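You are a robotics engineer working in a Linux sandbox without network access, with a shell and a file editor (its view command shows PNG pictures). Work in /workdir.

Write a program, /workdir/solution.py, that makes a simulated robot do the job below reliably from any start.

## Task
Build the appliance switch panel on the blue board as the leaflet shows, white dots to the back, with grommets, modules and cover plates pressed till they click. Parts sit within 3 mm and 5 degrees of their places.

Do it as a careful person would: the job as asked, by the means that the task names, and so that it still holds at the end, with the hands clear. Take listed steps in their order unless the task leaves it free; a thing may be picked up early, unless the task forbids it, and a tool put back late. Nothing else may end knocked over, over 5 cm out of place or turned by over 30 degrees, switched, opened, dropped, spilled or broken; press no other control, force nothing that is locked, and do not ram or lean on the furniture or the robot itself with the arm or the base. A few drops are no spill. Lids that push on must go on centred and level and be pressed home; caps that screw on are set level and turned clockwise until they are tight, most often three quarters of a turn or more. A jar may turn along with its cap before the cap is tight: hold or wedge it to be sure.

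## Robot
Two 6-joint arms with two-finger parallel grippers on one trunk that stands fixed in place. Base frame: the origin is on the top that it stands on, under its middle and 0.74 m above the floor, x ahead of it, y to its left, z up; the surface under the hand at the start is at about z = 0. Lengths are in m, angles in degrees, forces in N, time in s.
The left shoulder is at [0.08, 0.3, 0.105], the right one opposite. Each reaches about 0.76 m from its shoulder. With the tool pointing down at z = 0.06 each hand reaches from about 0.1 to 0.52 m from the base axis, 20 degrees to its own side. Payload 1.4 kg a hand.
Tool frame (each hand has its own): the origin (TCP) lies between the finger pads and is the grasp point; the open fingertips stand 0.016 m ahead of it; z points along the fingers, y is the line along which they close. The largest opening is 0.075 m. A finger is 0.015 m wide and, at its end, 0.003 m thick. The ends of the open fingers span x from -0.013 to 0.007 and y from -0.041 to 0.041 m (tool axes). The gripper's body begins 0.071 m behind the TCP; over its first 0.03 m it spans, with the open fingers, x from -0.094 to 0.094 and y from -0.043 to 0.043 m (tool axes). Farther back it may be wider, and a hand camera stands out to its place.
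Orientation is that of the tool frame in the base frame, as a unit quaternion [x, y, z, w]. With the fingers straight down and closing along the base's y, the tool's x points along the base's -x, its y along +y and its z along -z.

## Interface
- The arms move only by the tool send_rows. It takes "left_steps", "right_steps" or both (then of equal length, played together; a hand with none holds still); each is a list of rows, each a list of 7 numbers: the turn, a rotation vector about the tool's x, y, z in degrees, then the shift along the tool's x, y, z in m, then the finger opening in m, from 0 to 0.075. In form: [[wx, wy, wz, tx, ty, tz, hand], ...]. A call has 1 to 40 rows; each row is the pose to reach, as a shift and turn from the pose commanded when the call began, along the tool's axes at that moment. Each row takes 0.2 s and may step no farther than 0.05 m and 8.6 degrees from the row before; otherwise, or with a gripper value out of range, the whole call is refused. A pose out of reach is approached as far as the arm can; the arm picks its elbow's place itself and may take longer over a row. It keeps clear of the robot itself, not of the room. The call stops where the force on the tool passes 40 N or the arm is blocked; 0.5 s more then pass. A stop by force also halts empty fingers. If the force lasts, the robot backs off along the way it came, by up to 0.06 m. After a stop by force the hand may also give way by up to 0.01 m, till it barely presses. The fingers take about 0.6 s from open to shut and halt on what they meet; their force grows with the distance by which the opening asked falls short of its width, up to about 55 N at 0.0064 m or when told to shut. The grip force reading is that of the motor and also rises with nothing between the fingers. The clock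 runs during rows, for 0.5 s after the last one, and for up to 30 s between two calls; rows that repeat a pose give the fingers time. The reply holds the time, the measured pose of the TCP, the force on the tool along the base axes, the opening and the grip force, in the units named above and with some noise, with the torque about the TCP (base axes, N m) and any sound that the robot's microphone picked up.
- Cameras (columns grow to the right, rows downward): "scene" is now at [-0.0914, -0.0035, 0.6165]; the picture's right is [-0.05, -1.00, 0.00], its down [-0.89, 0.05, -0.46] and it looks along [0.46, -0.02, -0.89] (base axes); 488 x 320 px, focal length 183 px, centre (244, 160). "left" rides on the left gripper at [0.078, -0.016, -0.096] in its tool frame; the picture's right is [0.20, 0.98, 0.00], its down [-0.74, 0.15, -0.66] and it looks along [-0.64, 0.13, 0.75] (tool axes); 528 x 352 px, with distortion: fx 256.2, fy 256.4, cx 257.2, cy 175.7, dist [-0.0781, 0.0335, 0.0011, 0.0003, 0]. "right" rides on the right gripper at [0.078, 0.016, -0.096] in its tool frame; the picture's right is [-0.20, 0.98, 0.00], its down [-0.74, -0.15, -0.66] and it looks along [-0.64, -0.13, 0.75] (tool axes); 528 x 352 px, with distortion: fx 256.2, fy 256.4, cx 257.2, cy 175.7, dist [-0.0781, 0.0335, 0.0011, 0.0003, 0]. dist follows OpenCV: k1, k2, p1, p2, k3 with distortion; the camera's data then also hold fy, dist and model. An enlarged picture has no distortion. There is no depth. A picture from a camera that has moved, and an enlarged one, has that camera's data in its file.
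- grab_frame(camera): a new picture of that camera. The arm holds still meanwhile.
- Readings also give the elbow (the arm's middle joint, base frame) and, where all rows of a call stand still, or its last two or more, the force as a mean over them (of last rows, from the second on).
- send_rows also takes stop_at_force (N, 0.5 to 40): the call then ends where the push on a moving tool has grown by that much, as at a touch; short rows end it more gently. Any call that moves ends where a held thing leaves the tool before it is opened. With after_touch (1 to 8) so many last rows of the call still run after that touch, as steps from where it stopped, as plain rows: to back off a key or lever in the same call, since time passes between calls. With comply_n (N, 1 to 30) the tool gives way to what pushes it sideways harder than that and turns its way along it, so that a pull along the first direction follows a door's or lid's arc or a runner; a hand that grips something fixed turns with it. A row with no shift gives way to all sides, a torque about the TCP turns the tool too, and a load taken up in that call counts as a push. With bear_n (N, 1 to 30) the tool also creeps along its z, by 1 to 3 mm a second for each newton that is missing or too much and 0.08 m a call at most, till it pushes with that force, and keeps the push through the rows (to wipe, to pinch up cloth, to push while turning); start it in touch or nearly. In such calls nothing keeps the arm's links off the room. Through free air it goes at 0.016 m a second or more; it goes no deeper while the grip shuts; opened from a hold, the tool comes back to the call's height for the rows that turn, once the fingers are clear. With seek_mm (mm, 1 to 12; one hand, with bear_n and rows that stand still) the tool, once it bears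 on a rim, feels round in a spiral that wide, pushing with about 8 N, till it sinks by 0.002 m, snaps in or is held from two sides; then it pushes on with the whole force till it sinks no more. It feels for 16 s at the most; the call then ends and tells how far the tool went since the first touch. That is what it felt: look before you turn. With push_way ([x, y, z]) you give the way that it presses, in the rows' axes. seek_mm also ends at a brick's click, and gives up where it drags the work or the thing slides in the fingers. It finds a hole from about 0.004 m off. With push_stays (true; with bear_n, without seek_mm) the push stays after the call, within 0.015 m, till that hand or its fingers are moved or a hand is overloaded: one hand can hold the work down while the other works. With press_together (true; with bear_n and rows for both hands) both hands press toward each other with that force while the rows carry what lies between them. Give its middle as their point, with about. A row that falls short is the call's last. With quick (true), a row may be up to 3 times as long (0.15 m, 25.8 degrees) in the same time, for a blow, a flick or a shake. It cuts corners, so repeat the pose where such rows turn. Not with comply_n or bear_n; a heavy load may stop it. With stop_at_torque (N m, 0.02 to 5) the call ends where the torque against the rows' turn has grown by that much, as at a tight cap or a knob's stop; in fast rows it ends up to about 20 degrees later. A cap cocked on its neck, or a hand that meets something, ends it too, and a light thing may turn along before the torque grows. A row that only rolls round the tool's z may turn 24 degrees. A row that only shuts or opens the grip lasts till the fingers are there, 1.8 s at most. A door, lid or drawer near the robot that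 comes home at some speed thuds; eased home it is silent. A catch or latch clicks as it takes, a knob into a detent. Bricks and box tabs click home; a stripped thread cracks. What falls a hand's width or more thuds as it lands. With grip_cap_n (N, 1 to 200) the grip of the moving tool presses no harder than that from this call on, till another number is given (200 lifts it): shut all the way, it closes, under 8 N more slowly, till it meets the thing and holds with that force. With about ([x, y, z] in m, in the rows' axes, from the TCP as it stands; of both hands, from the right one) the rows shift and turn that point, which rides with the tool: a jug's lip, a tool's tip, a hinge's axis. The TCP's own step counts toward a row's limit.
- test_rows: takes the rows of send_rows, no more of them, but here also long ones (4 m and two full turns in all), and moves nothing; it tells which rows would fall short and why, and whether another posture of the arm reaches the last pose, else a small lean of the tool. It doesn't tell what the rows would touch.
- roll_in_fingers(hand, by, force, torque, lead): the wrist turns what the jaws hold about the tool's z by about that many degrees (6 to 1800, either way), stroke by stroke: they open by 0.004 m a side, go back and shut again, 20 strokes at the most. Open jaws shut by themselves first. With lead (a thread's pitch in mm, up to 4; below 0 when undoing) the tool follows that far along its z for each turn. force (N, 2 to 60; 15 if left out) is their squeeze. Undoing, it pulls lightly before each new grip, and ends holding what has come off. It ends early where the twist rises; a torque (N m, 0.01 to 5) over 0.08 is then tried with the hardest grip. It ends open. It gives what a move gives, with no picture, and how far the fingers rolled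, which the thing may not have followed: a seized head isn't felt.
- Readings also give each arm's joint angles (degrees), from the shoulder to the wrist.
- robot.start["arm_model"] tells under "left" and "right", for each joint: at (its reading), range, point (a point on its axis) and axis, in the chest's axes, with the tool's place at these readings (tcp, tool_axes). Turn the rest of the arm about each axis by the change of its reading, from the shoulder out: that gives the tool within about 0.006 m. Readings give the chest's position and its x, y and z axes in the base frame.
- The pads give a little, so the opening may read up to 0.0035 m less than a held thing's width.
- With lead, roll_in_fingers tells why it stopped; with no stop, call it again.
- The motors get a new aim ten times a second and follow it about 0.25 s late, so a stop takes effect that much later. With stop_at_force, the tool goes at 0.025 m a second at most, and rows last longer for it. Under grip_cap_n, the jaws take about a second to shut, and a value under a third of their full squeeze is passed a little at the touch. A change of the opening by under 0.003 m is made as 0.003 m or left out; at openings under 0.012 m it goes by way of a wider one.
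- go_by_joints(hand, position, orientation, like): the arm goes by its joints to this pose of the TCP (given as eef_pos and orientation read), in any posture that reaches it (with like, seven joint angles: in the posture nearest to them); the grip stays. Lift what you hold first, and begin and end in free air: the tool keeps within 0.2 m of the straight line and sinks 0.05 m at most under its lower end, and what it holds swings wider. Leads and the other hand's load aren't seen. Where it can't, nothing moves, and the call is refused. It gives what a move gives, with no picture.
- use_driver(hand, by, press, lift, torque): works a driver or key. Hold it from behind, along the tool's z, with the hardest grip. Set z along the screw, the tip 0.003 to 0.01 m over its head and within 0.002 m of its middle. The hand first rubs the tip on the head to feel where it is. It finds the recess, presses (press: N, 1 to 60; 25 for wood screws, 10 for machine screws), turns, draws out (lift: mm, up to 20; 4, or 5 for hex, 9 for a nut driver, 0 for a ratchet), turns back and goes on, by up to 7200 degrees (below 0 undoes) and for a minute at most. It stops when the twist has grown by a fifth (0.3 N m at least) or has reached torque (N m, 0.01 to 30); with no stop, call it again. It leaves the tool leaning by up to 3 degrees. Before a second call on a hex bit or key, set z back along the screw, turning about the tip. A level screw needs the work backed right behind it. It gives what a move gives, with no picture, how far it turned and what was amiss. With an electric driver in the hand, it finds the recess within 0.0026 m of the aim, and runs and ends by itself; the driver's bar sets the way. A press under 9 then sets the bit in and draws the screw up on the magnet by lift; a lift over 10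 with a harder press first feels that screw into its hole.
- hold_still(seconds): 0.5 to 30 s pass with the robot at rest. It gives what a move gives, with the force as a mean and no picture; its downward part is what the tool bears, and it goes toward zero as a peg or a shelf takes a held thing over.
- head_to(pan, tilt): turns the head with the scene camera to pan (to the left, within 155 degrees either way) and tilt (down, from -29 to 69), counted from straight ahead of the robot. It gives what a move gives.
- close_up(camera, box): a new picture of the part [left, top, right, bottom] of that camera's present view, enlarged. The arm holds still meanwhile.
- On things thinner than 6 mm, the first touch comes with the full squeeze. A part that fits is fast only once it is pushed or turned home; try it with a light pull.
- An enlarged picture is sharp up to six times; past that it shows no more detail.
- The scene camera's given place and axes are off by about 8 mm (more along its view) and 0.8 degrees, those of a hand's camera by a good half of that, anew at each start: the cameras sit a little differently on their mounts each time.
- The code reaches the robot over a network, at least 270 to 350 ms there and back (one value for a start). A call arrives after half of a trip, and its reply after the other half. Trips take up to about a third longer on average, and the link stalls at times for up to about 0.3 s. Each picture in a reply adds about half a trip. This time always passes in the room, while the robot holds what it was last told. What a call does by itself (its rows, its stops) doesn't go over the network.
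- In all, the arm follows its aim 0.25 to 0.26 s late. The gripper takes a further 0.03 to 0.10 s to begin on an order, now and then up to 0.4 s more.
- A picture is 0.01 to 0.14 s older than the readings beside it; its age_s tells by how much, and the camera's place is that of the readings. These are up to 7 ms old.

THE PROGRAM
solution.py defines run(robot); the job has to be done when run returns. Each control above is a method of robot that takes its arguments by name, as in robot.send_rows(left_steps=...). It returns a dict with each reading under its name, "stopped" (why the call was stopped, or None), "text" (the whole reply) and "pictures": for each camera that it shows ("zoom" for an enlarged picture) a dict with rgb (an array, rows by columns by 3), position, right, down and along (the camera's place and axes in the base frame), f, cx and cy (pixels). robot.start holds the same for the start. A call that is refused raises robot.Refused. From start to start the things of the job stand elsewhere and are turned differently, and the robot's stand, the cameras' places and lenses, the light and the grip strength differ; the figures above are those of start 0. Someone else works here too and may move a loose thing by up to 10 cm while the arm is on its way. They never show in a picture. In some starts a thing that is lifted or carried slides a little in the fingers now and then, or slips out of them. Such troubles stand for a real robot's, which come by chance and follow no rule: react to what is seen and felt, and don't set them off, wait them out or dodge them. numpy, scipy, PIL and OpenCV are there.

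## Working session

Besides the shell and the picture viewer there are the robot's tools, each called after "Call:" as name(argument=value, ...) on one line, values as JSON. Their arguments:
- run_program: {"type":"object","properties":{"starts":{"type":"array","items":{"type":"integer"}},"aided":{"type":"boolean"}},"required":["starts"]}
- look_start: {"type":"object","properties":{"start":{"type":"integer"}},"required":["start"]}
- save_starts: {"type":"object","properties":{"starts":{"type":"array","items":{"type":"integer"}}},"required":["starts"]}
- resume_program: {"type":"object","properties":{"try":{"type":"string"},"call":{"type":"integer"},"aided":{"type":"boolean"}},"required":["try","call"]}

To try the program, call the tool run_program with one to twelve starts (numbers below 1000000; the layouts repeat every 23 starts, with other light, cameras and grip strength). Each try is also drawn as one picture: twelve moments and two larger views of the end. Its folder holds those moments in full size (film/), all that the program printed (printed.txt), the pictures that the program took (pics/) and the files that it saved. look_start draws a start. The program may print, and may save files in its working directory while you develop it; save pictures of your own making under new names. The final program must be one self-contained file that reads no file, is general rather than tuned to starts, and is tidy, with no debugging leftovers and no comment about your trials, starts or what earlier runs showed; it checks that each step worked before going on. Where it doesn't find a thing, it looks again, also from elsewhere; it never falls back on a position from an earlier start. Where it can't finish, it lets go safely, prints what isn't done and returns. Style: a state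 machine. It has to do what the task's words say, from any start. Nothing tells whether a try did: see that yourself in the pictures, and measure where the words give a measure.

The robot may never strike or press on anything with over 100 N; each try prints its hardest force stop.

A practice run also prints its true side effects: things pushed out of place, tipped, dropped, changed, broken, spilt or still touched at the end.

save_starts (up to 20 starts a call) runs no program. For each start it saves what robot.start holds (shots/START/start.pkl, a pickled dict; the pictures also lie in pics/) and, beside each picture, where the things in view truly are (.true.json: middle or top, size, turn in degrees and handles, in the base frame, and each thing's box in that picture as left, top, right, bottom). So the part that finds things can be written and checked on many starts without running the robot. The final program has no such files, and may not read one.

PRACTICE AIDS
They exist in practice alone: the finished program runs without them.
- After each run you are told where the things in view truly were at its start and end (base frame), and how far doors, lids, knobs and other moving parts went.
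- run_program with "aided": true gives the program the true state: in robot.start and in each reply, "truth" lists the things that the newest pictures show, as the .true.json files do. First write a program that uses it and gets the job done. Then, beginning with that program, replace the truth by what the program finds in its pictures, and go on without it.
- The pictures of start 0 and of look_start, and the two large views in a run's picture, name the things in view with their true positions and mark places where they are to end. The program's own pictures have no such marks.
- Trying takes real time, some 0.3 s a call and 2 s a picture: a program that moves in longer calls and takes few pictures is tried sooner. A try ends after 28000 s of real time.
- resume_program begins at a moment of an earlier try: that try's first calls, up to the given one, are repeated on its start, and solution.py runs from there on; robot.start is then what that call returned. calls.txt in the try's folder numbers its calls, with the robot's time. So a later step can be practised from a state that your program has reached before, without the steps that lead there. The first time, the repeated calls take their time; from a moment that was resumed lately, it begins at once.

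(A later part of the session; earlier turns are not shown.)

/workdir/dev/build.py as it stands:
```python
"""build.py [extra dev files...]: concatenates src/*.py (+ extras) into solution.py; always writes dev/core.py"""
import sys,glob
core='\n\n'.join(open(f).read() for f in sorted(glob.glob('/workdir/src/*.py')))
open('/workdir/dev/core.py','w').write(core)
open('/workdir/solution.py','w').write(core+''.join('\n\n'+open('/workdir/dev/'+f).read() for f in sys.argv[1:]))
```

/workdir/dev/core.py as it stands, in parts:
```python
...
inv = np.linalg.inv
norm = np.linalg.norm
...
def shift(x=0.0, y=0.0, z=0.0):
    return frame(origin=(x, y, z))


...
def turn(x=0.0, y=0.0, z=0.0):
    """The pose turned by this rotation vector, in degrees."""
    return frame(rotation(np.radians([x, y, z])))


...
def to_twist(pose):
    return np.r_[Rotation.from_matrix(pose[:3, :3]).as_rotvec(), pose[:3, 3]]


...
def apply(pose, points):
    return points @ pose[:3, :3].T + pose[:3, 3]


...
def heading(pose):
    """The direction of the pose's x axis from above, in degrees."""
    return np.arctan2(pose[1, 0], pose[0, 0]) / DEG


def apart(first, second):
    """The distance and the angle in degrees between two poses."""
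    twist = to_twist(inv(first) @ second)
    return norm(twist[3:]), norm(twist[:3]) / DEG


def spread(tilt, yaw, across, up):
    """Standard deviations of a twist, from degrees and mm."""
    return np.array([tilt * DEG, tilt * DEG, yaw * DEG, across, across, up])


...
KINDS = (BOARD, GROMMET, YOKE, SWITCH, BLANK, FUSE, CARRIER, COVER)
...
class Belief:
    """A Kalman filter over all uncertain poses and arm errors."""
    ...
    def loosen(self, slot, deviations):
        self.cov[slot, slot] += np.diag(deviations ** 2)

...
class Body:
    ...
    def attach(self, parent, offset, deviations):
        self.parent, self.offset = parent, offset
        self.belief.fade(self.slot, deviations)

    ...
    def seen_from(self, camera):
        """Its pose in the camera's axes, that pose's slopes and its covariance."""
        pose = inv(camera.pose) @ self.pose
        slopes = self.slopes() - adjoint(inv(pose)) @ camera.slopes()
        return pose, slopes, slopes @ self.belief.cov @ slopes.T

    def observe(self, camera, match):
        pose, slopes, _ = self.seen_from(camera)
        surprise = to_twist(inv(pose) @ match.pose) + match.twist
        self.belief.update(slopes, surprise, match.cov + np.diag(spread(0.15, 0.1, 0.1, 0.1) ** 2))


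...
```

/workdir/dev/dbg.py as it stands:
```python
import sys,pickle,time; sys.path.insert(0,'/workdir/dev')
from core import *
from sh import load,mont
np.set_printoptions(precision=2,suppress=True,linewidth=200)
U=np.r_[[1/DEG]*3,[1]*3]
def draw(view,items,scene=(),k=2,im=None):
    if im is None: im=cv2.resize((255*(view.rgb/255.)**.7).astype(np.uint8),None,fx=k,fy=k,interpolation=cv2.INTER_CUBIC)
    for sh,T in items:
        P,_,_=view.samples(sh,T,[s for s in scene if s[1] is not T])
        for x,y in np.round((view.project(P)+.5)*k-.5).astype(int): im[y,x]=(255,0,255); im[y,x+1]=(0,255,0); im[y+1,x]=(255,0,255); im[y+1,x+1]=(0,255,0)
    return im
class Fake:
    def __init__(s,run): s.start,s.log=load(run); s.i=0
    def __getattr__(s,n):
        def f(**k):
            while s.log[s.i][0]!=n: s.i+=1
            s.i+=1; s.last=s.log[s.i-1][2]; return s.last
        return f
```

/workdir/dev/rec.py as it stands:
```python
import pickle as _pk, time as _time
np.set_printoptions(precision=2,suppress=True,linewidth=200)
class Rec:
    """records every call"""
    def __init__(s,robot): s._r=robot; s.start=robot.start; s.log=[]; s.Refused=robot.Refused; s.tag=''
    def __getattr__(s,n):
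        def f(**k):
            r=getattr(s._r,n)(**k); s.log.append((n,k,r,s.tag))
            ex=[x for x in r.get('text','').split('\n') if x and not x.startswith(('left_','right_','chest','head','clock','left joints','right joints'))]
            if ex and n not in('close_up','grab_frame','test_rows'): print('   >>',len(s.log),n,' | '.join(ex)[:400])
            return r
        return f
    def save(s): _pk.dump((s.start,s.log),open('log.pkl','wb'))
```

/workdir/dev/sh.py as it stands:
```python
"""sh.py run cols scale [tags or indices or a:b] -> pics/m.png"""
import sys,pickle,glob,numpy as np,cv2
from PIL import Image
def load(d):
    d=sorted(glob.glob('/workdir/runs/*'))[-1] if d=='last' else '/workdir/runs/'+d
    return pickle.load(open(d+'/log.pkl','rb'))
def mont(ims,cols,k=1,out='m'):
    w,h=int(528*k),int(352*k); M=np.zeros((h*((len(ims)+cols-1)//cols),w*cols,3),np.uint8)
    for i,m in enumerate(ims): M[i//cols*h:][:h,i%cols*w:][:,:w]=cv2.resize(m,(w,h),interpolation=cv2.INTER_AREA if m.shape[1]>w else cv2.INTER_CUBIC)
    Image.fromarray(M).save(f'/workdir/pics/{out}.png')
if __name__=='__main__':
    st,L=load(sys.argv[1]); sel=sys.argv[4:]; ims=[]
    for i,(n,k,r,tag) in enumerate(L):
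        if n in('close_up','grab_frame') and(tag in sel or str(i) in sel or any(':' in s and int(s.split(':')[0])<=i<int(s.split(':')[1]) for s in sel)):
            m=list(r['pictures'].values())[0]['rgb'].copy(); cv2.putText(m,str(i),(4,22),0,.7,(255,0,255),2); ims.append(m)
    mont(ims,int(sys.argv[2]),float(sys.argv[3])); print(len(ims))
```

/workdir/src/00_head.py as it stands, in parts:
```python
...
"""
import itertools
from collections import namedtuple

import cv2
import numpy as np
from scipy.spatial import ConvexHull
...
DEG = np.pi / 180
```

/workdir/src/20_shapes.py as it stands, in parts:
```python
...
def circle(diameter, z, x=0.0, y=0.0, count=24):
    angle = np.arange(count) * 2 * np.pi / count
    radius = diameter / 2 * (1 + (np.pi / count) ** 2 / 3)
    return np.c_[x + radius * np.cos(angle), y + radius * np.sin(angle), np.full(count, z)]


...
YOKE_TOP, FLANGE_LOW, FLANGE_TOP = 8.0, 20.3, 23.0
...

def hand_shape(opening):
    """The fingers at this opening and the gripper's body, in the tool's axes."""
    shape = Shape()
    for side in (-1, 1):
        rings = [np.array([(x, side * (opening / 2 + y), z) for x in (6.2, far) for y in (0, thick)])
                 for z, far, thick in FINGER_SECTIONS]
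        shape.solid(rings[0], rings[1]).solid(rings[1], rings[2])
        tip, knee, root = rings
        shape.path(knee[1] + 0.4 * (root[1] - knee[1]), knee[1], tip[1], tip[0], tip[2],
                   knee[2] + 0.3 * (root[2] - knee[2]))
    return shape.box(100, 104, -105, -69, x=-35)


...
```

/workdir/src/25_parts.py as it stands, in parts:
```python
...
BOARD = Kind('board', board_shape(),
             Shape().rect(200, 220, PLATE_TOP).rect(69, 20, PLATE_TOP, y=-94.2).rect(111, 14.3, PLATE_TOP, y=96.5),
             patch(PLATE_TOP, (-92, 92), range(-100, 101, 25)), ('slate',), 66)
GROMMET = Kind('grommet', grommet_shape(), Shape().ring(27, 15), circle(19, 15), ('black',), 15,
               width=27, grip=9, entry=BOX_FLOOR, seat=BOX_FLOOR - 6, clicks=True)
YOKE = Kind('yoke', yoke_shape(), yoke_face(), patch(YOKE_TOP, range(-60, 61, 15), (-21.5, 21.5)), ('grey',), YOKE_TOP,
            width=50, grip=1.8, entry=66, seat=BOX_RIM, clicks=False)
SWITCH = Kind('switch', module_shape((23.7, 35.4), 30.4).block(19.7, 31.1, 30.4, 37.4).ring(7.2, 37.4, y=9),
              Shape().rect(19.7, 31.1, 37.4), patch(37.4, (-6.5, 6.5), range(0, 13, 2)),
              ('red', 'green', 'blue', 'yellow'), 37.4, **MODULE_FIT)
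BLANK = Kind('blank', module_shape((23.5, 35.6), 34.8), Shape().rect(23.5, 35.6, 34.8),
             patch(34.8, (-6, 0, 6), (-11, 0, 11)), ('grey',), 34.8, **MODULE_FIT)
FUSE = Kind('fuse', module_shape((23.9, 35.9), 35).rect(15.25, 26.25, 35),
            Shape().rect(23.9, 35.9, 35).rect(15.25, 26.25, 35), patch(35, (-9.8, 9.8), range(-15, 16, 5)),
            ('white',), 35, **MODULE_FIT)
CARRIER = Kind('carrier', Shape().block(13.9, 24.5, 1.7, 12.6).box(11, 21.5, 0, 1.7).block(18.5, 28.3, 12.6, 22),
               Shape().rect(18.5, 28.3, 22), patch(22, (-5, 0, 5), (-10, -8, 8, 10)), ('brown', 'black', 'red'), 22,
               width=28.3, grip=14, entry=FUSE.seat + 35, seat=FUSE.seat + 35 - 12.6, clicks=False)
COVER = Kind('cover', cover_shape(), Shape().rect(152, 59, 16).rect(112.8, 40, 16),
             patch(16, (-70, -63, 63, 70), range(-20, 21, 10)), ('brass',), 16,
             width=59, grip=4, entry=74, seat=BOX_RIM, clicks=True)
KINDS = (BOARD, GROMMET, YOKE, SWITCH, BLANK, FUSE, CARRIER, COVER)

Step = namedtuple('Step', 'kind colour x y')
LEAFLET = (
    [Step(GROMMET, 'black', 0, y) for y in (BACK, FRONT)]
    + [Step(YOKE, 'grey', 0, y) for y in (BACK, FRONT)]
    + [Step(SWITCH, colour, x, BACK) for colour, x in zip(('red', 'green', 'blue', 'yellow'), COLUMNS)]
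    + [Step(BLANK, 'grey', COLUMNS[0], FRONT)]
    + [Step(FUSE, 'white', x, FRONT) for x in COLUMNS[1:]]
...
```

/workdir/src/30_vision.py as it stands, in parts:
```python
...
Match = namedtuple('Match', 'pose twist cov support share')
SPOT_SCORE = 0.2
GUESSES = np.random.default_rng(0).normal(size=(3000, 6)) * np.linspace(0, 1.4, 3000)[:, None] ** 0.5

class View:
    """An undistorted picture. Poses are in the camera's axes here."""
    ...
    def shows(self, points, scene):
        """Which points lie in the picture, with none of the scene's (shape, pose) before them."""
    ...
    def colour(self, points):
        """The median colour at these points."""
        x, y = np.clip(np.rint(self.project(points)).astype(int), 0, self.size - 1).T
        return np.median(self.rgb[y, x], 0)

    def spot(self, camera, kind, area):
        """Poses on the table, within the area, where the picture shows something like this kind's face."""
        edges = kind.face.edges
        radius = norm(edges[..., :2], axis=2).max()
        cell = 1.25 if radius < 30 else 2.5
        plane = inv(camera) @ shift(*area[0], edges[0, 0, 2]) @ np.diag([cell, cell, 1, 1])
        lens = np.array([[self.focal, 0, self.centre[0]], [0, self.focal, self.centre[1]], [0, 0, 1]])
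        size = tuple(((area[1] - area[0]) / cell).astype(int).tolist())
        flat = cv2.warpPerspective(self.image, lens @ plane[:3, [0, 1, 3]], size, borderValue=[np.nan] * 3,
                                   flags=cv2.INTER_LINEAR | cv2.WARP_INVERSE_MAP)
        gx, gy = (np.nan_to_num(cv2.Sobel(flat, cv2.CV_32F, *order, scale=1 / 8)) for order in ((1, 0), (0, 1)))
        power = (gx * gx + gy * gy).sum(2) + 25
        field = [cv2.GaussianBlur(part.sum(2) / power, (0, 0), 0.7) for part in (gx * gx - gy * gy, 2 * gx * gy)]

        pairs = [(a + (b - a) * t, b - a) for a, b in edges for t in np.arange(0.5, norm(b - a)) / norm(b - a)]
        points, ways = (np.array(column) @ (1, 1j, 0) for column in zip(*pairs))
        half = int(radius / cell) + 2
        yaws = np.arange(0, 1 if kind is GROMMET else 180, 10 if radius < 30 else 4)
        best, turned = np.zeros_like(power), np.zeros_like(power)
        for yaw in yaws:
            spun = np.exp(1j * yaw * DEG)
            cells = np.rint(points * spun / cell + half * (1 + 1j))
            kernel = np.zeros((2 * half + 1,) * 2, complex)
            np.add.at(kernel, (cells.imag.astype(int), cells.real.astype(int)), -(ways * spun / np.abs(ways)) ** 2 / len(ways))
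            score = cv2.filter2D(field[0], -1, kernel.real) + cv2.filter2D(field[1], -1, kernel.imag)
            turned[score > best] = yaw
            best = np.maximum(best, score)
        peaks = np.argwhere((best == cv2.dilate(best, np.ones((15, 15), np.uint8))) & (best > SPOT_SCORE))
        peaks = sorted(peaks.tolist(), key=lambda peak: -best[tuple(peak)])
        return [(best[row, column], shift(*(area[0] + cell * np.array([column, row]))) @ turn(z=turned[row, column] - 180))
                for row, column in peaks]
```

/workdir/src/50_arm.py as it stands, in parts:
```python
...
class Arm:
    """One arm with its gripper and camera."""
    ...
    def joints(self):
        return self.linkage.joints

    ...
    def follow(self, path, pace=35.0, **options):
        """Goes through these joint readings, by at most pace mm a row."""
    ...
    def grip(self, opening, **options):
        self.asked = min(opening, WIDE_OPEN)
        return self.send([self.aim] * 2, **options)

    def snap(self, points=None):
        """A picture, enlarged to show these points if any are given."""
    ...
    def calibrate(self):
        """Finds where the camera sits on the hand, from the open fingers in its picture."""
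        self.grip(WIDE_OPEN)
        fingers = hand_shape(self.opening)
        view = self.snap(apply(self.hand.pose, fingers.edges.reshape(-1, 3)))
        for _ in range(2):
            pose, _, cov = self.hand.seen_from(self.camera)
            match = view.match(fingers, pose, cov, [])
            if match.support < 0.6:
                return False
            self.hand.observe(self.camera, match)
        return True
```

```bash
cd /workdir; cat > dev/t8.py <<'E'
from dbg import *
import collections
D=pickle.load(open('/tmp/t5_0.pkl','rb'))+pickle.load(open('/tmp/t5_1.pkl','rb'))
G=collections.defaultdict(list)
for d in D:
    if d['tk']==d['kind'] and d['d']<22 and d['share']>.7 and d['sup']>.55: G[d['run'],d['i'],d['j']].append(d)
C=collections.defaultdict(list); logs={}
K={k.name:k for k in KINDS}
for g in G.values():
    t=max(g,key=lambda d:d['sup']); 
    if t['run'] not in logs: logs={t['run']:load(t['run'].split('/')[-1])[1]}
    v=View(logs[t['run']][t['i']][2]['pictures']['zoom']); k=K[t['kind']]
    c=k.shape.corners; ring=circle(2,0)*np.r_[np.abs(c[:,:2]).max(0)*1.4+10,0]
    P=apply(t['M'],ring); P=P[v.shows(P,[(k.shape,t['M'])])]
    C[t['kind'],t['tc']].append(np.r_[t['col']/v.colour(P)])
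for k in sorted(C):
    a=np.array(C[k]); o=np.argsort(a.sum(1)); print(k,len(a),np.median(a,0),'low',a[o[0]],a[o[1]],'high',a[o[-2]],a[o[-1]])
E
python3 dev/t8.py; ls shots/3 shots/3/pics; python3 -c "
import json;d=json.load(open('/workdir/shots/3/pics/000_scene.true.json'));print(d if isinstance(d,dict) and 0 else str(d)[:900])"
```

```text
('blank', 'grey') 16 [1.08 1.06 1.05] low [1.02 1.   0.99] [1.05 1.02 1.  ] high [1.16 1.14 1.15] [1.2  1.2  1.17]
('board', 'blue') 11 [0.51 0.59 0.65] low [0.44 0.53 0.6 ] [0.48 0.55 0.62] high [0.57 0.62 0.66] [0.55 0.66 0.76]
('carrier', 'black') 23 [0.4  0.39 0.38] low [0.29 0.28 0.28] [0.31 0.29 0.27] high [0.73 0.72 0.72] [0.82 0.79 0.78]
('carrier', 'brown') 20 [0.74 0.53 0.38] low [0.71 0.49 0.33] [0.71 0.49 0.35] high [0.77 0.55 0.41] [0.83 0.65 0.55]
('carrier', 'red') 32 [1.22 0.46 0.42] low [1.15 0.31 0.26] [1.14 0.32 0.26] high [1.41 0.82 0.8 ] [1.5  1.09 1.08]
('cover', 'brass') 18 [1.06 0.82 0.4 ] low [0.74 0.57 0.26] [0.76 0.57 0.27] high [1.65 1.45 0.77] [1.83 1.55 0.86]
('fuse', 'white') 53 [1.76 1.71 1.66] low [1.57 1.49 1.42] [1.6  1.5  1.46] high [3.06 3.14 3.26] [3.64 3.83 3.62]
('grommet', 'cable') 39 [0.32 0.31 0.31] low [0.27 0.25 0.25] [0.28 0.26 0.26] high [0.38 0.37 0.37] [0.4  0.38 0.39]
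('switch', 'blue') 20 [0.55 0.68 1.02] low [0.39 0.55 0.92] [0.38 0.57 0.96] high [0.75 0.84 1.14] [0.79 0.86 1.1 ]
('switch', 'green') 25 [0.53 0.9  0.56] low [0.43 0.79 0.46] [0.5  0.85 0.54] high [0.59 0.98 0.63] [0.62 0.95 0.65]
('switch', 'red') 17 [1.28 0.44 0.38] low [1.16 0.43 0.37] [1.27 0.38 0.35] high [1.37 0.6  0.57] [1.34 0.69 0.67]
('switch', 'yellow') 18 [1.62 1.29 0.29] low [1.57 1.23 0.29] [1.59 1.27 0.27] high [1.72 1.38 0.34] [1.76 1.41 0.29]
('yoke', 'grid') 20 [0.66 0.66 0.66] low [0.44 0.43 0.43] [0.44 0.43 0.43] high [0.91 0.91 0.96] [1.09 1.1  1.16]
shots/3:
pics
start.pkl

shots/3/pics:
000_left.json
000_left.png
000_left.true.json
000_right.json
000_right.png
000_right.true.json
000_scene.json
000_scene.png
000_scene.true.json
{'time_s': 0.0, 'things': [{'name': 'blue mounting board', 'centre': [0.339, -0.136, 0.033], 'size': [0.2, 0.22, 0.066], 'yaw': -88.0, 'tilt': 0, 'foot_top_z': [0.0, 0.066], 'box': [226, 122, 302, 189]}, {'name': 'grid yoke', 'centre': [0.104, -0.018, 0.004], 'size': [0.14, 0.05, 0.008], 'yaw': -108.0, 'tilt': 0, 'foot_top_z': [0.0, 0.008], 'box': [207, 217, 262, 244]}, {'name': 'grid yoke', 'centre': [0.264, 0.082, 0.004], 'size': [0.14, 0.05, 0.008], 'yaw': -86.0, 'tilt': 0, 'foot_top_z': [0.0, 0.008], 'box': [171, 171, 219, 195]}, {'name': 'black fuse carrier', 'centre': [0.175, -0.161, 0.011], 'size': [0.019, 0.029, 0.022], 'yaw': -104.0, 'tilt': 0, 'foot_top_z': [0.0, 0.022], 'box': [278, 191, 285, 203]}, {'name': 'red fuse carrier', 'centre': [0.217, -0.317, 0.011], 'size': [0.019, 0.029, 0.022], 'yaw': -113.0, 'tilt': 0, 'foot_top_z': [0.0, 0.022], 'box': [324, 171, 332, 183]}, {'
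```

```bash
cd /workdir; python3 - <<'E'
import re
p='src/25_parts.py'; s=open(p).read()
s=s.replace("""('grey',), YOKE_TOP,
            width=50""","""('steel',), YOKE_TOP,
            width=50""").replace("Step(YOKE, 'grey'","Step(YOKE, 'steel'")
s=s.replace("""KINDS = (BOARD, GROMMET, YOKE, SWITCH, BLANK, FUSE, CARRIER, COVER)
""","""KINDS = (BOARD, COVER, YOKE, FUSE, SWITCH, GROMMET, CARRIER, BLANK)      # the easiest to tell come first
DOT = circle(3.5, SWITCH.top, y=9)

# Red, green and blue as shares of the mat's.
COLOURS = dict(slate=(0.51, 0.59, 0.65), black=(0.31, 0.3, 0.3), steel=(0.55, 0.55, 0.55), grey=(1.1, 1.08, 1.07),
               white=(1.8, 1.76, 1.7), brown=(0.73, 0.51, 0.36), red=(1.22, 0.36, 0.31), green=(0.47, 0.85, 0.52),
               blue=(0.42, 0.58, 0.97), yellow=(1.6, 1.28, 0.28), brass=(1.05, 0.82, 0.36))
""")
open(p,'w').write(s)
p='src/30_vision.py'; s=open(p).read()
s=s.replace("SPOT_SCORE = 0.2\n","")
s=s.replace("""        cell = 1.25 if radius < 30 else 2.5
""","""        cell, pitch, least = (1.25, 10, 0.45) if radius < 30 else (2.5, 4, 0.35)
""").replace("10 if radius < 30 else 4)","pitch)").replace("(best > SPOT_SCORE)","(best > least)")
s=s.replace("""        return [(best[row, column], shift(*(area[0] + cell * np.array([column, row]))) @ turn(z=turned[row, column] - 180))
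                for row, column in peaks]""","""        return [inv(camera) @ shift(*(area[0] + cell * np.array([column, row]))) @ turn(z=turned[row, column] - 180)
                for row, column in peaks[:30]]""")
s=s.replace("Poses on the table, within the area, where the picture shows something like this kind's face.","Poses on the table, within the area, at which the picture shows something like this kind's face.")
s=s.replace("""    def spot(self, camera""","""    def tint(self, kind, pose, scene):
        \"\"\"Which of its colours a thing of this kind has at this pose, if any; the mat round it is the measure.\"\"\"
        scene = [(kind.shape, pose), *scene]
        around = circle(2, 0) * np.r_[1.4 * np.abs(kind.shape.corners[:, :2]).max(0) + 10, 0]
        patch, mat = (points[self.shows(points, scene)] for points in (apply(pose, kind.patch), apply(pose, around)))
        if min(len(patch), len(mat)) < 4:
            return None
        ratio = self.colour(patch) / (self.colour(mat) + 1)
        light, glare = (grid.reshape(-1, 1) for grid in np.meshgrid(np.arange(0.7, 1.5, 0.05), np.arange(0, 0.75, 0.05)))
        misfits = [(norm(light * COLOURS[name] + glare - ratio, axis=1) + 0.1 * glare[:, 0]).min() for name in kind.colours]
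        return kind.colours[np.argmin(misfits)] if min(misfits) < 0.16 else None

    def spot(self, camera""")
open(p,'w').write(s)
p='src/00_head.py'; s=open(p).read()
s=s.replace("import itertools\nfrom collections import namedtuple\n","import itertools\nfrom collections import namedtuple\nfrom enum import Enum, auto\nfrom functools import cache\n")
open(p,'w').write(s)
p='src/20_shapes.py'; s=open(p).read()
s=s.replace("def hand_shape(opening):","@cache\ndef hand_shape(opening):")
open(p,'w').write(s)
E
cat > src/60_world.py <<'E'
# ---------------------------------------------------------------- world

AREA = np.array([[50.0, -640.0], [600.0, 240.0]])       # the part of the table that is searched
SUPPORT = 0.5           # the least support at which a thing counts as seen
ON_TABLE = spread(0.2, 20, 40, 0.3)
NUDGED = spread(0, 6, 5, 0)


class Thing(Body):
    """The board or a part. It rides on the table, the hand or the board."""

    def __init__(self, belief, kind, colour):
        super().__init__(belief, None, np.eye(4), np.zeros(6))
        self.kind, self.colour = kind, colour
        self.seen = False       # it has a pose, if only an old one
        self.found = False      # it was there at the last look

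    def __str__(self):
        return f'{self.colour} {self.kind.name}'

    @property
    def corners(self):
        return apply(self.pose, self.kind.shape.corners)


class World:
    """Finds the things with the arm's camera and keeps track of them."""

    def __init__(self, belief, arm):
        self.belief, self.arm = belief, arm
        self.board = Thing(belief, BOARD, 'slate')
        self.things = [self.board] + [Thing(belief, step.kind, step.colour) for step in LEAFLET]

    def scene(self, but=None):
        """All that may hide a thing from the camera."""
        back = inv(self.arm.camera.pose)
        things = [(thing.kind.shape, back @ thing.pose) for thing in self.things if thing.found and thing is not but]
        return [(hand_shape(round(self.arm.opening)), inv(self.arm.camera.offset)), *things]

    def fit(self, view, thing, slack=np.zeros(6)):
        pose, _, cov = thing.seen_from(self.arm.camera)
        return view.match(thing.kind.shape, pose, cov + np.diag(slack ** 2), self.scene(thing))

    def track(self, view, thing, slack=NUDGED):
        """Corrects a thing's pose from a picture. False if it isn't within the slack of where it was."""
        match, wider = self.fit(view, thing), self.fit(view, thing, slack)
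        moved = wider.support > match.support + 0.05
        if max(match.support, wider.support * moved) < SUPPORT:
            return False
        if moved:
            self.belief.loosen(thing.slot, slack)
        thing.observe(self.arm.camera, wider if moved else match)
        return True

    def look(self, thing, slack=NUDGED):
        return self.track(self.arm.snap(thing.corners), thing, slack)

    def review(self, view):
        """Checks that the loose things in this picture are still where they were."""
        for thing in self.things:
            if thing.found and thing.parent is None:
                match = self.fit(view, thing)
                if match.share > 0.8 and match.support < 0.6:
                    thing.found = self.look(thing)
                elif match.share > 0.5 and match.support > 0.6:
                    thing.observe(self.arm.camera, match)

    def discover(self):
        """Looks for the missing things from where the arm stands."""
        view = self.arm.snap()
        self.review(view)
        for kind in KINDS:
            if self.missing(kind):
                for pose in view.spot(self.arm.camera.pose, kind, AREA):
                    if self.missing(kind) and not self.taken(kind, pose):
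                        self.identify(view, kind, pose)

    def missing(self, kind=None):
        return [thing for thing in self.things if not thing.found and (kind is None or thing.kind is kind)]

    def taken(self, kind, pose):
        """Whether something known already explains what the camera shows there."""
        eye = self.arm.camera.pose[:3, 3]
        top = apply(self.arm.camera.pose @ pose, np.array([0, 0, kind.top]))
        for thing in self.things:
            if thing.found and thing.parent is None:
                ray = apply(inv(thing.pose), np.linspace(top, top + 0.1 * (eye - top), 8))
                if (np.abs(ray[:, :2]) < np.abs(thing.kind.shape.corners[:, :2]).max(0) + 5).all(1).any():
                    return True
        return False

    def identify(self, view, kind, pose):
        """Takes a closer look at what may be a missing thing."""
        arm, scene = self.arm, self.scene()
        cov = np.diag(spread(2.5, 4, 1.5, 1.5) ** 2)
        cov[3:, 3:] += np.outer(inv(pose)[:3, 3], inv(pose)[:3, 3]) * 0.03 ** 2
        colours = [thing.colour for thing in self.missing(kind)]
        if view.tint(kind, pose, scene) not in colours or view.match(kind.shape, pose, cov, scene).support < 0.4:
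            return
        view = arm.snap(apply(arm.camera.pose @ pose, 1.2 * kind.shape.corners))
        match = view.match(kind.shape, pose, cov, scene)
        if kind is SWITCH:
            whiteness = [view.colour(apply(match.pose @ turn(z=yaw), DOT)).min() for yaw in (0, 180)]
            if max(whiteness) < 1.25 * min(whiteness):
                return
            match = view.match(kind.shape, match.pose @ turn(z=180 * np.argmax(whiteness)), cov / 4, scene)
        colour, place = view.tint(kind, match.pose, scene), arm.camera.pose @ match.pose
        if match.support > 0.55 and match.share > 0.75 and colour in colours:
            thing = min((thing for thing in self.missing(kind) if thing.colour == colour),
                        key=lambda thing: apart(thing.pose, place)[0])
            thing.attach(None, shift(*place[:2, 3]) @ turn(z=heading(place)), ON_TABLE)
            thing.observe(arm.camera, match)
            thing.seen = thing.found = True
E
sed -i 's/fingers = hand_shape(self.opening)/fingers = hand_shape(round(self.opening, 1))/' src/50_arm.py
cat > dev/e4.py <<'E'
SURVEY=([0,-10,100,70,60,90],[30,-10,100,70,60,90],[-40,-10,100,70,60,90],[30,15,65,80,60,90],[-15,5,80,78,60,90],[-65,-20,105,80,60,90],[-15,-25,110,85,120,-90],[15,5,80,78,120,-90])
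def kind_of(n):
    for k,w in((BOARD,'mounting board'),(YOKE,'grid yoke'),(SWITCH,'switch module'),(CARRIER,'fuse carrier'),(FUSE,'fuse module'),(BLANK,'blank module'),(GROMMET,'cable grommet'),(COVER,'brass cover')):
        if w in n: return k
def all_truth(st,L):
    th={}
    for r in [st]+[l[2] for l in L]:
        for t in r.get('truth') or []:
            k=kind_of(t['name'])
            if k: th[(t['name'],tuple(t['centre'][:2]))]=(k,t['name'].split()[0],shift(t['centre'][0]*1e3,t['centre'][1]*1e3)@turn(z=t['yaw']))
    return list(th.values())
def run(robot):
    robot=Rec(robot)
    _m=View.match
    def m(s,shape,*a):
        r=_m(s,shape,*a)
        if s.focal>400 and _sys._getframe(1).f_code.co_name=='identify':
            k=[k for k in KINDS if k.shape is shape][0]; p=(A.camera.pose@r.pose)
            print('   zoom',len(robot.log)-1,k.name,s.tint(k,r.pose,W.scene()),p[:3,3].round(),'sup %.2f share %.2f'%(r.support,r.share))
        return r
    import sys as _sys
    View.match=m
    try:
        B=Belief(); A=Arm(robot,'right',B); Lf=Arm(robot,'left',B); W=World(B,A)
        q=np.radians([0,-30,110,75,90,0]); q[0]=Lf.joints[0]
        Lf.follow([q,np.radians([25,-30,110,75,90,0])])
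        first=True
        for j in SURVEY:
            q=np.radians(j); p=q.copy(); p[0]=A.joints[0]
            A.follow([p,q] if first else [q])
            if first: print(A.calibrate()); first=False; A.grip(0)
            t=_time.time(); W.discover(); print(j,'%.1f s'%(_time.time()-t),[str(t) for t in W.missing()])
            if not W.missing(): break
        TH=all_truth(robot.start,robot.log); out=[]
        for t in W.things:
            if t.found:
                k,c,T=min(TH,key=lambda x:apart(x[2],t.pose)[0]); e=to_twist(inv(T)@t.pose)
                out.append('%s%s%.0f/%.0f'%(t.kind.name[:2],'' if k is t.kind and(c==t.colour or k not in(SWITCH,CARRIER)) else '!!!',np.linalg.norm(e[3:]),0 if k is GROMMET else e[2]/DEG))
        print(len(robot.log),' '.join(out))
    finally: robot.save()
E
python3 dev/build.py rec.py e4.py; python3 -c "import solution"
```

```text
(no output)
```

Call:
run_program(starts=[2,3], aided=true)

```text
start 2: the program ran to its end; ended at 62 s after 43 calls; force stops 0; side effects: none; picture: runs/017_start2/film.png
truly, at the start (base frame, m): blue mounting board middle [0.323, -0.12, 0.033], turned -88.0 degrees; grid yoke middle [0.192, 0.08, 0.004], turned -91.0 degrees; grid yoke middle [0.28, 0.12, 0.004], turned -105.0 degrees; black fuse carrier middle [0.155, -0.261, 0.011], turned -54.0 degrees; red fuse carrier middle [0.179, -0.326, 0.011], turned -53.0 degrees; brass cover plate middle [0.399, 0.081, 0.008], turned -88.0 degrees; cable grommet middle [0.457, -0.274, 0.008], turned -94.0 degrees; brass cover plate middle [0.494, 0.122, 0.008], turned -97.0 degrees; red switch module middle [0.458, -0.333, 0.019], turned -83.0 degrees; green switch module middle [0.315, -0.267, 0.019],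 turned -113.0 degrees; blue switch module middle [0.408, -0.451, 0.019], turned -127.0 degrees; yellow switch module middle [0.312, -0.399, 0.019], turned -83.0 degrees; grey blank module middle [0.397, -0.268, 0.018], turned -90.0 degrees; white fuse module middle [0.305, -0.348, 0.018], turned -101.0 degrees; white fuse module middle [0.39, -0.345, 0.018], turned -82.0 degrees; white fuse module middle [0.323, -0.477, 0.018], turned -89.0 degrees
truly, at the end (base frame, m): blue mounting board middle [0.323, -0.12, 0.033], turned -88.0 degrees; grid yoke middle [0.192, 0.08, 0.004], turned -91.0 degrees; grid yoke middle [0.28, 0.12, 0.004], turned -105.0 degrees; brown fuse carrier middle [0.199, -0.387, 0.011], turned -72.0 degrees; black fuse carrier middle [0.155, -0.261, 0.011], turned -54.0 degrees; red fuse carrier middle [0.179, -0.326, 0.011], turned -53.0 degrees; cable grommet middle [0.136, -0.414, 0.008], turned -115.0 degrees; brass cover plate middle [0.399, 0.081, 0.008], turned -88.0 degrees; cable grommet middle [0.457, -0.274, 0.008], turned -94.0 degrees; brass cover plate middle [0.494, 0.122, 0.008], turned -97.0 degrees; red switch module middle [0.458, -0.333, 0.019], turned -83.0 degrees; green switch module middle [0.315, -0.267, 0.019], turned -113.0 degrees; blue switch module middle [0.408, -0.451, 0.019], turned -127.0 degrees; yellow switch module middle [0.312, -0.399, 0.019], turned -83.0 degrees; grey blank module middle [0.397, -0.268, 0.018], turned -90.0 degrees; white fuse module middle [0.305, -0.348, 0.018], turned -101.0 degrees
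 -276.    0.] sup 0.82 share 0.78
   zoom 9 grommet black [ 163. -256.    1.] sup 0.35 share 1.00
   zoom 10 carrier black [ 156. -257.   -1.] sup 0.80 share 1.00
   zoom 11 carrier red [ 180. -323.   -1.] sup 0.74 share 1.00
   zoom 12 carrier brown [ 563. -428.   -0.] sup 0.41 share 1.00
[0, -10, 100, 70, 60, 90] 13.7 s ['black grommet', 'steel yoke', 'steel yoke', 'red switch', 'green switch', 'blue switch', 'yellow switch', 'grey blank', 'white fuse', 'white fuse', 'white fuse', 'brown carrier', 'brass cover', 'brass cover']
   zoom 15 cover brass [396.  81.  -1.] sup 0.70 share 1.00
   zoom 16 cover brass [496. 119.   1.] sup 0.63 share 1.00
   zoom 17 yoke steel [280. 119.   0.] sup 0.68 share 0.92
   zoom 18 yoke steel [190.  77.  -4.] sup 0.43 share 0.86
   zoom 19 yoke steel [194. 106.  -5.] sup 0.31 share 0.68
   zoom 20 grommet black [193.  58.   7.] sup 0.28 share 1.00
   zoom 21 blank grey [192.  92. -30.] sup 0.39 share 1.00
   zoom 22 blank grey [197.  53.   3.] sup 0.42 share 1.00
[30, -10, 100, 70, 60, 90] 14.2 s ['black grommet', 'steel yoke', 'red switch', 'green switch', 'blue switch', 'yellow switch', 'grey blank', 'white fuse', 'white fuse', 'white fuse', 'brown carrier']
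   zoom 25 fuse white [ 385. -348.   -2.] sup 0.86 share 1.00
   zoom 26 fuse white [ 301. -351.   -0.] sup 0.91 share 1.00
   zoom 27 switch yellow [ 308. -401.    4.] sup 0.73 share 1.00
   zoom 27 switch yellow [ 308. -401.    4.] sup 0.73 share 1.00
   zoom 28 switch red [ 453. -336.    2.] sup 0.70 share 1.00
   zoom 28 switch red [ 453. -336.    2.] sup 0.72 share 1.00
   zoom 29 switch green [ 311. -269.   -0.] sup 0.74 share 1.00
   zoom 29 switch green [ 311. -269.   -0.] sup 0.74 share 1.00
   zoom 30 switch blue [ 403. -452.    2.] sup 0.81 share 0.81
   zoom 30 switch blue [ 403. -452.    2.] sup 0.81 share 0.81
   zoom 31 grommet black [ 130. -416.   -1.] sup 0.85 share 1.00
   zoom 32 carrier brown [ 195. -388.    1.] sup 0.82 share 1.00
[-40, -10, 100, 70, 60, 90] 12.6 s ['steel yoke', 'grey blank', 'white fuse']
   zoom 35 yoke steel [187.  78.  -2.] sup 0.76 share 0.98
[30, 15, 65, 80, 60, 90] 4.7 s ['grey blank', 'white fuse']
   zoom 39 blank grey [ 392. -270.   -1.] sup 0.66 share 1.00
[-15, 5, 80, 78, 60, 90] 5.4 s ['white fuse']
   zoom 42 fuse white [ 317. -480.   -1.] sup 0.85 share 1.00
[-65, -20, 105, 80, 60, 90] 3.3 s []
43 bo6/-1 gr6/0 gr7/0 yo4/-0 yo5/0 sw7/0 sw6/-0 sw7/0 sw6/-0 bl6/-1 fu7/0 fu7/-0 fu7/-1 ca6/-1 ca6/-1 ca6/1 co5/-0 co4/0

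start 3: the program ran to its end; ended at 83 s after 55 calls; force stops 0; side effects: none; picture: runs/017_start3/film.png
truly, at the start (base frame, m): blue mounting board middle [0.339, -0.136, 0.033], turned -88.0 degrees; grid yoke middle [0.104, -0.018, 0.004], turned -108.0 degrees; grid yoke middle [0.264, 0.082, 0.004], turned -86.0 degrees; black fuse carrier middle [0.175, -0.161, 0.011], turned -104.0 degrees; red fuse carrier middle [0.217, -0.317, 0.011], turned -113.0 degrees; brass cover plate middle [0.398, 0.078, 0.008], turned -86.0 degrees; cable grommet middle [0.404, -0.278, 0.008], turned -113.0 degrees; brass cover plate middle [0.488, 0.093, 0.008], turned -85.0 degrees; red switch module middle [0.477, -0.339, 0.019], turned -65.0 degrees; green switch module middle [0.322, -0.271, 0.019], turned -96.0 degrees; blue switch module middle [0.501, -0.414, 0.019], turned -61.0 degrees; yellow switch module middle [0.319, -0.392, 0.019], turned -114.0 degrees; grey blank module middle [0.391, -0.325, 0.018], turned -88.0 degrees; white fuse module middle [0.298, -0.321, 0.018], turned -75.0 degrees; white fuse module middle [0.406, -0.377, 0.018], turned -109.0 degrees; white fuse module middle [0.335, -0.442, 0.018], turned -89.0 degrees
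truly, at the end (base frame, m): blue mounting board middle [0.339, -0.136, 0.033], turned -88.0 degrees; grid yoke middle [0.104, -0.018, 0.004], turned -108.0 degrees; grid yoke middle [0.264, 0.082, 0.004], turned -86.0 degrees; brown fuse carrier middle [0.235, -0.387, 0.011], turned -55.0 degrees; black fuse carrier middle [0.175, -0.161, 0.011], turned -104.0 degrees; red fuse carrier middle [0.217, -0.317, 0.011], turned -113.0 degrees; cable grommet middle [0.293, -0.498, 0.008], turned -77.0 degrees; brass cover plate middle [0.398, 0.078, 0.008], turned -86.0 degrees; cable grommet middle [0.404, -0.278, 0.008], turned -113.0 degrees; brass cover plate middle [0.488, 0.093, 0.008], turned -85.0 degrees; red switch module middle [0.477, -0.339, 0.019], turned -65.0 degrees; green switch module middle [0.322, -0.271, 0.019], turned -96.0 degrees; blue switch module middle [0.501, -0.414, 0.019], turned -61.0 degrees; yellow switch module middle [0.319, -0.392, 0.019], turned -114.0 degrees; grey blank module middle [0.391, -0.325, 0.018], turned -88.0 degrees; white fuse module middle [0.298, -0.321, 0.018], turned -75.0 degrees
.51 share 1.00
   zoom 7 switch blue [ 506. -400.    1.] sup 0.56 share 1.00
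   zoom 8 switch red [ 481. -338.    1.] sup 0.56 share 1.00
   zoom 8 switch red [ 481. -338.    1.] sup 0.56 share 1.00
   zoom 9 grommet black [ 180. -164.   -5.] sup 0.34 share 1.00
   zoom 10 carrier red [ 220. -321.   -3.] sup 0.78 share 1.00
   zoom 11 carrier black [ 173. -165.   -3.] sup 0.75 share 1.00
   zoom 12 blank None [ 606. -212.  -13.] sup 0.45 share 1.00
[0, -10, 100, 70, 60, 90] 14.5 s ['black grommet', 'black grommet', 'steel yoke', 'steel yoke', 'green switch', 'yellow switch', 'grey blank', 'white fuse', 'white fuse', 'white fuse', 'brown carrier', 'brass cover', 'brass cover']
   zoom 15 cover brass [392.  82.  -3.] sup 0.63 share 1.00
   zoom 16 cover brass [488.  93.   1.] sup 0.64 share 1.00
   zoom 17 yoke steel [261.  82.   2.] sup 0.60 share 1.00
   zoom 18 yoke steel [106. -19.  -2.] sup 0.45 share 1.00
   zoom 19 blank grey [ 97. -58.   0.] sup 0.53 share 1.00
[30, -10, 100, 70, 60, 90] 12.2 s ['black grommet', 'black grommet', 'steel yoke', 'green switch', 'yellow switch', 'grey blank', 'white fuse', 'white fuse', 'white fuse', 'brown carrier']
   zoom 24 fuse white [ 395. -385.   -2.] sup 0.84 share 1.00
   zoom 25 fuse white [ 291. -326.   -0.] sup 0.83 share 1.00
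   zoom 26 switch yellow [ 308. -397.   -0.] sup 0.63 share 1.00
   zoom 26 switch yellow [ 308. -397.   -1.] sup 0.63 share 1.00
   zoom 27 switch green [ 316. -277.    1.] sup 0.71 share 1.00
   zoom 27 switch green [ 316. -277.    1.] sup 0.71 share 1.00
   zoom 28 grommet black [ 398. -284.   -3.] sup 0.77 share 1.00
   zoom 29 carrier brown [ 227. -389.    1.] sup 0.63 share 1.00
   zoom 30 blank grey [ 384. -331.   -4.] sup 0.58 share 1.00
[-40, -10, 100, 70, 60, 90] 14.1 s ['black grommet', 'steel yoke', 'white fuse']
   zoom 34 yoke steel [107. -20.  -4.] sup 0.47 share 1.00
   zoom 35 grommet black [ 95. -53.   1.] sup 0.28 share 1.00
[30, 15, 65, 80, 60, 90] 5.7 s ['black grommet', 'steel yoke', 'white fuse']
[-15, 5, 80, 78, 60, 90] 4.5 s ['black grommet', 'steel yoke', 'white fuse']
   zoom 46 fuse white [ 326. -444.    0.] sup 0.82 share 1.00
   zoom 47 grommet black [ 284. -501.   -3.] sup 0.77 share 1.00
[-65, -20, 105, 80, 60, 90] 8.5 s ['steel yoke']
[-15, -25, 110, 85, 120, -90] 1.5 s ['steel yoke']
[15, 5, 80, 78, 120, -90] 4.4 s ['steel yoke']
55 bo5/-1 gr8/0 gr12/0 yo4/-2 sw11/-2 sw7/-2 sw12/-2 sw9/-1 bl9/-1 fu11/-1 fu7/-1 fu11/-1 ca9/-2 ca3/-1 ca7/-2 co6/-1 co9/-2
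```

```bash
cd /workdir; head -8 runs/017_start3/printed.txt; python3 dev/sh.py 017_start3 3 0.8 7 8 18 19 30 29
```

```text
True
   zoom 7 switch blue [ 507. -402.   -1.] sup 0.51 share 1.00
   zoom 7 switch blue [ 506. -400.    1.] sup 0.56 share 1.00
   zoom 8 switch red [ 481. -338.    1.] sup 0.56 share 1.00
   zoom 8 switch red [ 481. -338.    1.] sup 0.56 share 1.00
   zoom 9 grommet black [ 180. -164.   -5.] sup 0.34 share 1.00
   zoom 10 carrier red [ 220. -321.   -3.] sup 0.78 share 1.00
   zoom 11 carrier black [ 173. -165.   -3.] sup 0.75 share 1.00
6
```

View /workdir/pics/m.png

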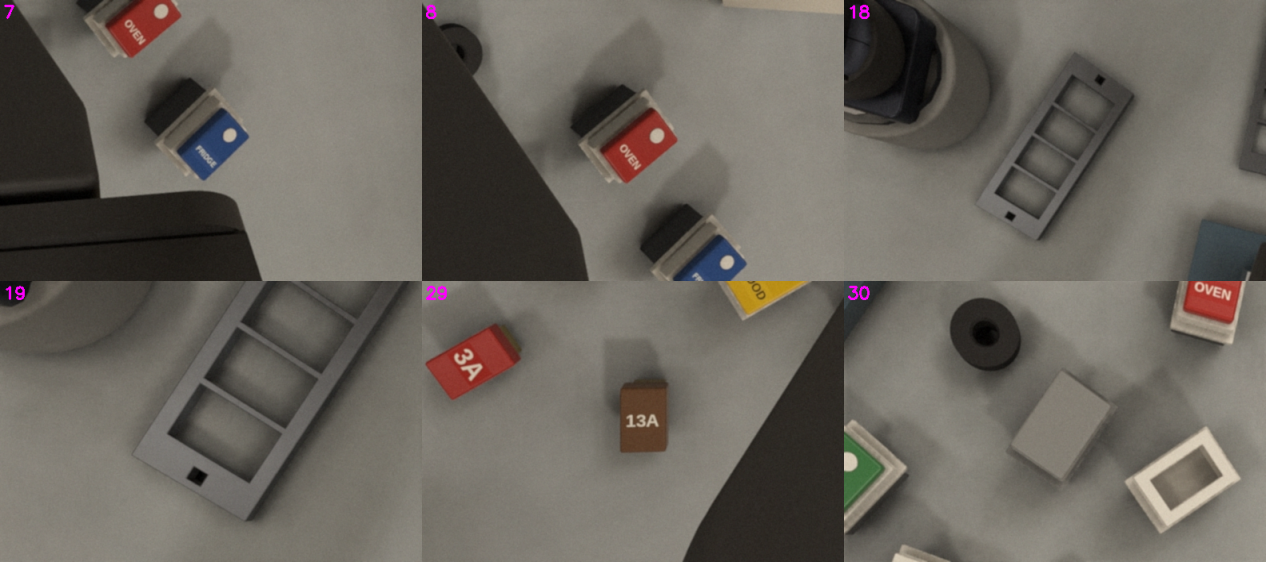

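```bash
cd /workdir; cat > dev/rec.py <<'E'
import pickle as _pk, time as _time, sys as _sys
np.set_printoptions(precision=2,suppress=True,linewidth=200)
_U=np.r_[[1/DEG]*3,[1]*3]
_FITS=[]; _REC=[]
def _name(shape):
    for k in KINDS:
        if k.shape is shape: return k.name
    return float(2*abs(shape.corners[0,1]))
_vi,_vm=View.__init__,View.match
def _init(s,p):
    _vi(s,p); s.index=len(_REC[0].log)-1 if _REC else -1
def _match(s,shape,pose,cov,scene):
    r=_vm(s,shape,pose,cov,scene); f=_sys._getframe(1)
    _FITS.append(dict(i=s.index,by=f.f_code.co_name+'<'+f.f_back.f_code.co_name,shape=_name(shape),pose=pose,cov=cov,scene=[(_name(a),b) for a,b in scene],r=tuple(r)))
    return r
View.__init__,View.match=_init,_match
class Rec:
    """records every call"""
    def __init__(s,robot): s._r=robot; s.start=robot.start; s.log=[]; s.Refused=robot.Refused; s.tag=''; _REC[:]=[s]; _FITS.clear()
    def __getattr__(s,n):
        def f(**k):
            r=getattr(s._r,n)(**k); s.log.append((n,k,r,s.tag))
            ex=[x for x in r.get('text','').split('\n') if x and not x.startswith(('left_','right_','chest','head','clock','left joints','right joints'))]
            if ex and n not in('close_up','grab_frame','test_rows'): print('   >>',len(s.log)-1,n,' | '.join(ex)[:400])
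            return r
        return f
    def save(s): _pk.dump((s.start,s.log),open('log.pkl','wb')); _pk.dump(_FITS,open('fits.pkl','wb'))
def kind_of(n):
    for k,w in((BOARD,'mounting board'),(YOKE,'grid yoke'),(SWITCH,'switch module'),(CARRIER,'fuse carrier'),(FUSE,'fuse module'),(BLANK,'blank module'),(GROMMET,'cable grommet'),(COVER,'brass cover')):
        if w in n: return k
def all_truth(st,L):
    th={}
    for r in [st]+[l[2] for l in L]:
        for t in r.get('truth') or []:
            k=kind_of(t['name'])
            if k: th[(t['name'],tuple(t['centre'][:2]))]=(k,t['name'].split()[0],shift(t['centre'][0]*1e3,t['centre'][1]*1e3)@turn(z=t['yaw']))
    return list(th.values())
E
cat > dev/e4.py <<'E'
SURVEY=([0,-10,100,70,60,90],[30,-10,100,70,60,90],[-40,-10,100,70,60,90],[30,15,65,80,60,90],[-15,5,80,78,60,90],[-65,-20,105,80,60,90],[-15,-25,110,85,120,-90],[15,5,80,78,120,-90])
def run(robot):
    robot=Rec(robot)
    try:
        B=Belief(); A=Arm(robot,'right',B); Lf=Arm(robot,'left',B); W=World(B,A)
        q=np.radians([0,-30,110,75,90,0]); q[0]=Lf.joints[0]
        Lf.follow([q,np.radians([25,-30,110,75,90,0])])
        first=True; n=[]
        for j in SURVEY:
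            q=np.radians(j); p=q.copy(); p[0]=A.joints[0]
            A.follow([p,q] if first else [q])
            if first: print(A.calibrate()); first=False; A.grip(0)
            W.discover(); n.append(len(W.missing()))
            if not W.missing(): break
        print(n,[str(t) for t in W.missing()])
        TH=all_truth(robot.start,robot.log); out=[]
        for t in W.things:
            if t.found:
                k,c,T=min(TH,key=lambda x:apart(x[2],t.pose)[0]); e=to_twist(inv(T)@t.pose)
                out.append('%s%s%.0f/%.0f'%(t.kind.name[:2],'' if k is t.kind and(c==t.colour or k not in(SWITCH,CARRIER)) else '!!!',np.linalg.norm(e[3:]),0 if k is GROMMET else e[2]/DEG))
        print(len(robot.log),' '.join(out))
    finally: robot.save()
E
cat >> dev/dbg.py <<'E'
import glob
KN={k.name:k for k in KINDS}
def shape_of(n): return KN[n].shape if isinstance(n,str) else hand_shape(round(n,1))
def rundir(d): return sorted(glob.glob('/workdir/runs/*'))[-1] if d=='last' else sorted(glob.glob('/workdir/runs/'+d))[-1]
def fits(d):
    d=rundir(d); L=load(d.split('/')[-1])[1]; F=pickle.load(open(d+'/fits.pkl','rb')); V={}
    for f in F:
        f['pic']=list(L[f['i']][2]['pictures'].values())[0]; f['r']=Match(*f['r']); f['sc']=[(shape_of(a),b) for a,b in f['scene']]; f['run']=d.split('/')[-1]
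    return F
E
cat > dev/ov.py <<'E'
"""ov.py run cols scale idx... : overlays the last fit of each shape on these pictures"""
from dbg import *
F=fits(sys.argv[1]); ims=[]
for a in sys.argv[4:]:
    i,_,nm=a.partition('/'); G=[f for f in F if f['i']==int(i) and(not nm or f['shape']==nm)]; v=View(G[0]['pic']); im=None
    for f in {(f['shape'],tuple((f['pose'][:3,3]/12).round())):f for f in G}.values():
        im=draw(v,[(shape_of(f['shape']),f['r'].pose)],f['sc'],im=im); print(i,f['by'],f['shape'],'sup %.2f share %.2f'%(f['r'].support,f['r'].share),to_twist(inv(f['pose'])@f['r'].pose)*U)
    cv2.putText(im,i,(4,40),0,1.4,(255,0,255),3); ims.append(im)
mont(ims,int(sys.argv[2]),float(sys.argv[3]))
E
python3 dev/build.py rec.py e4.py; python3 -c "import solution"
```

```text
(no output)
```

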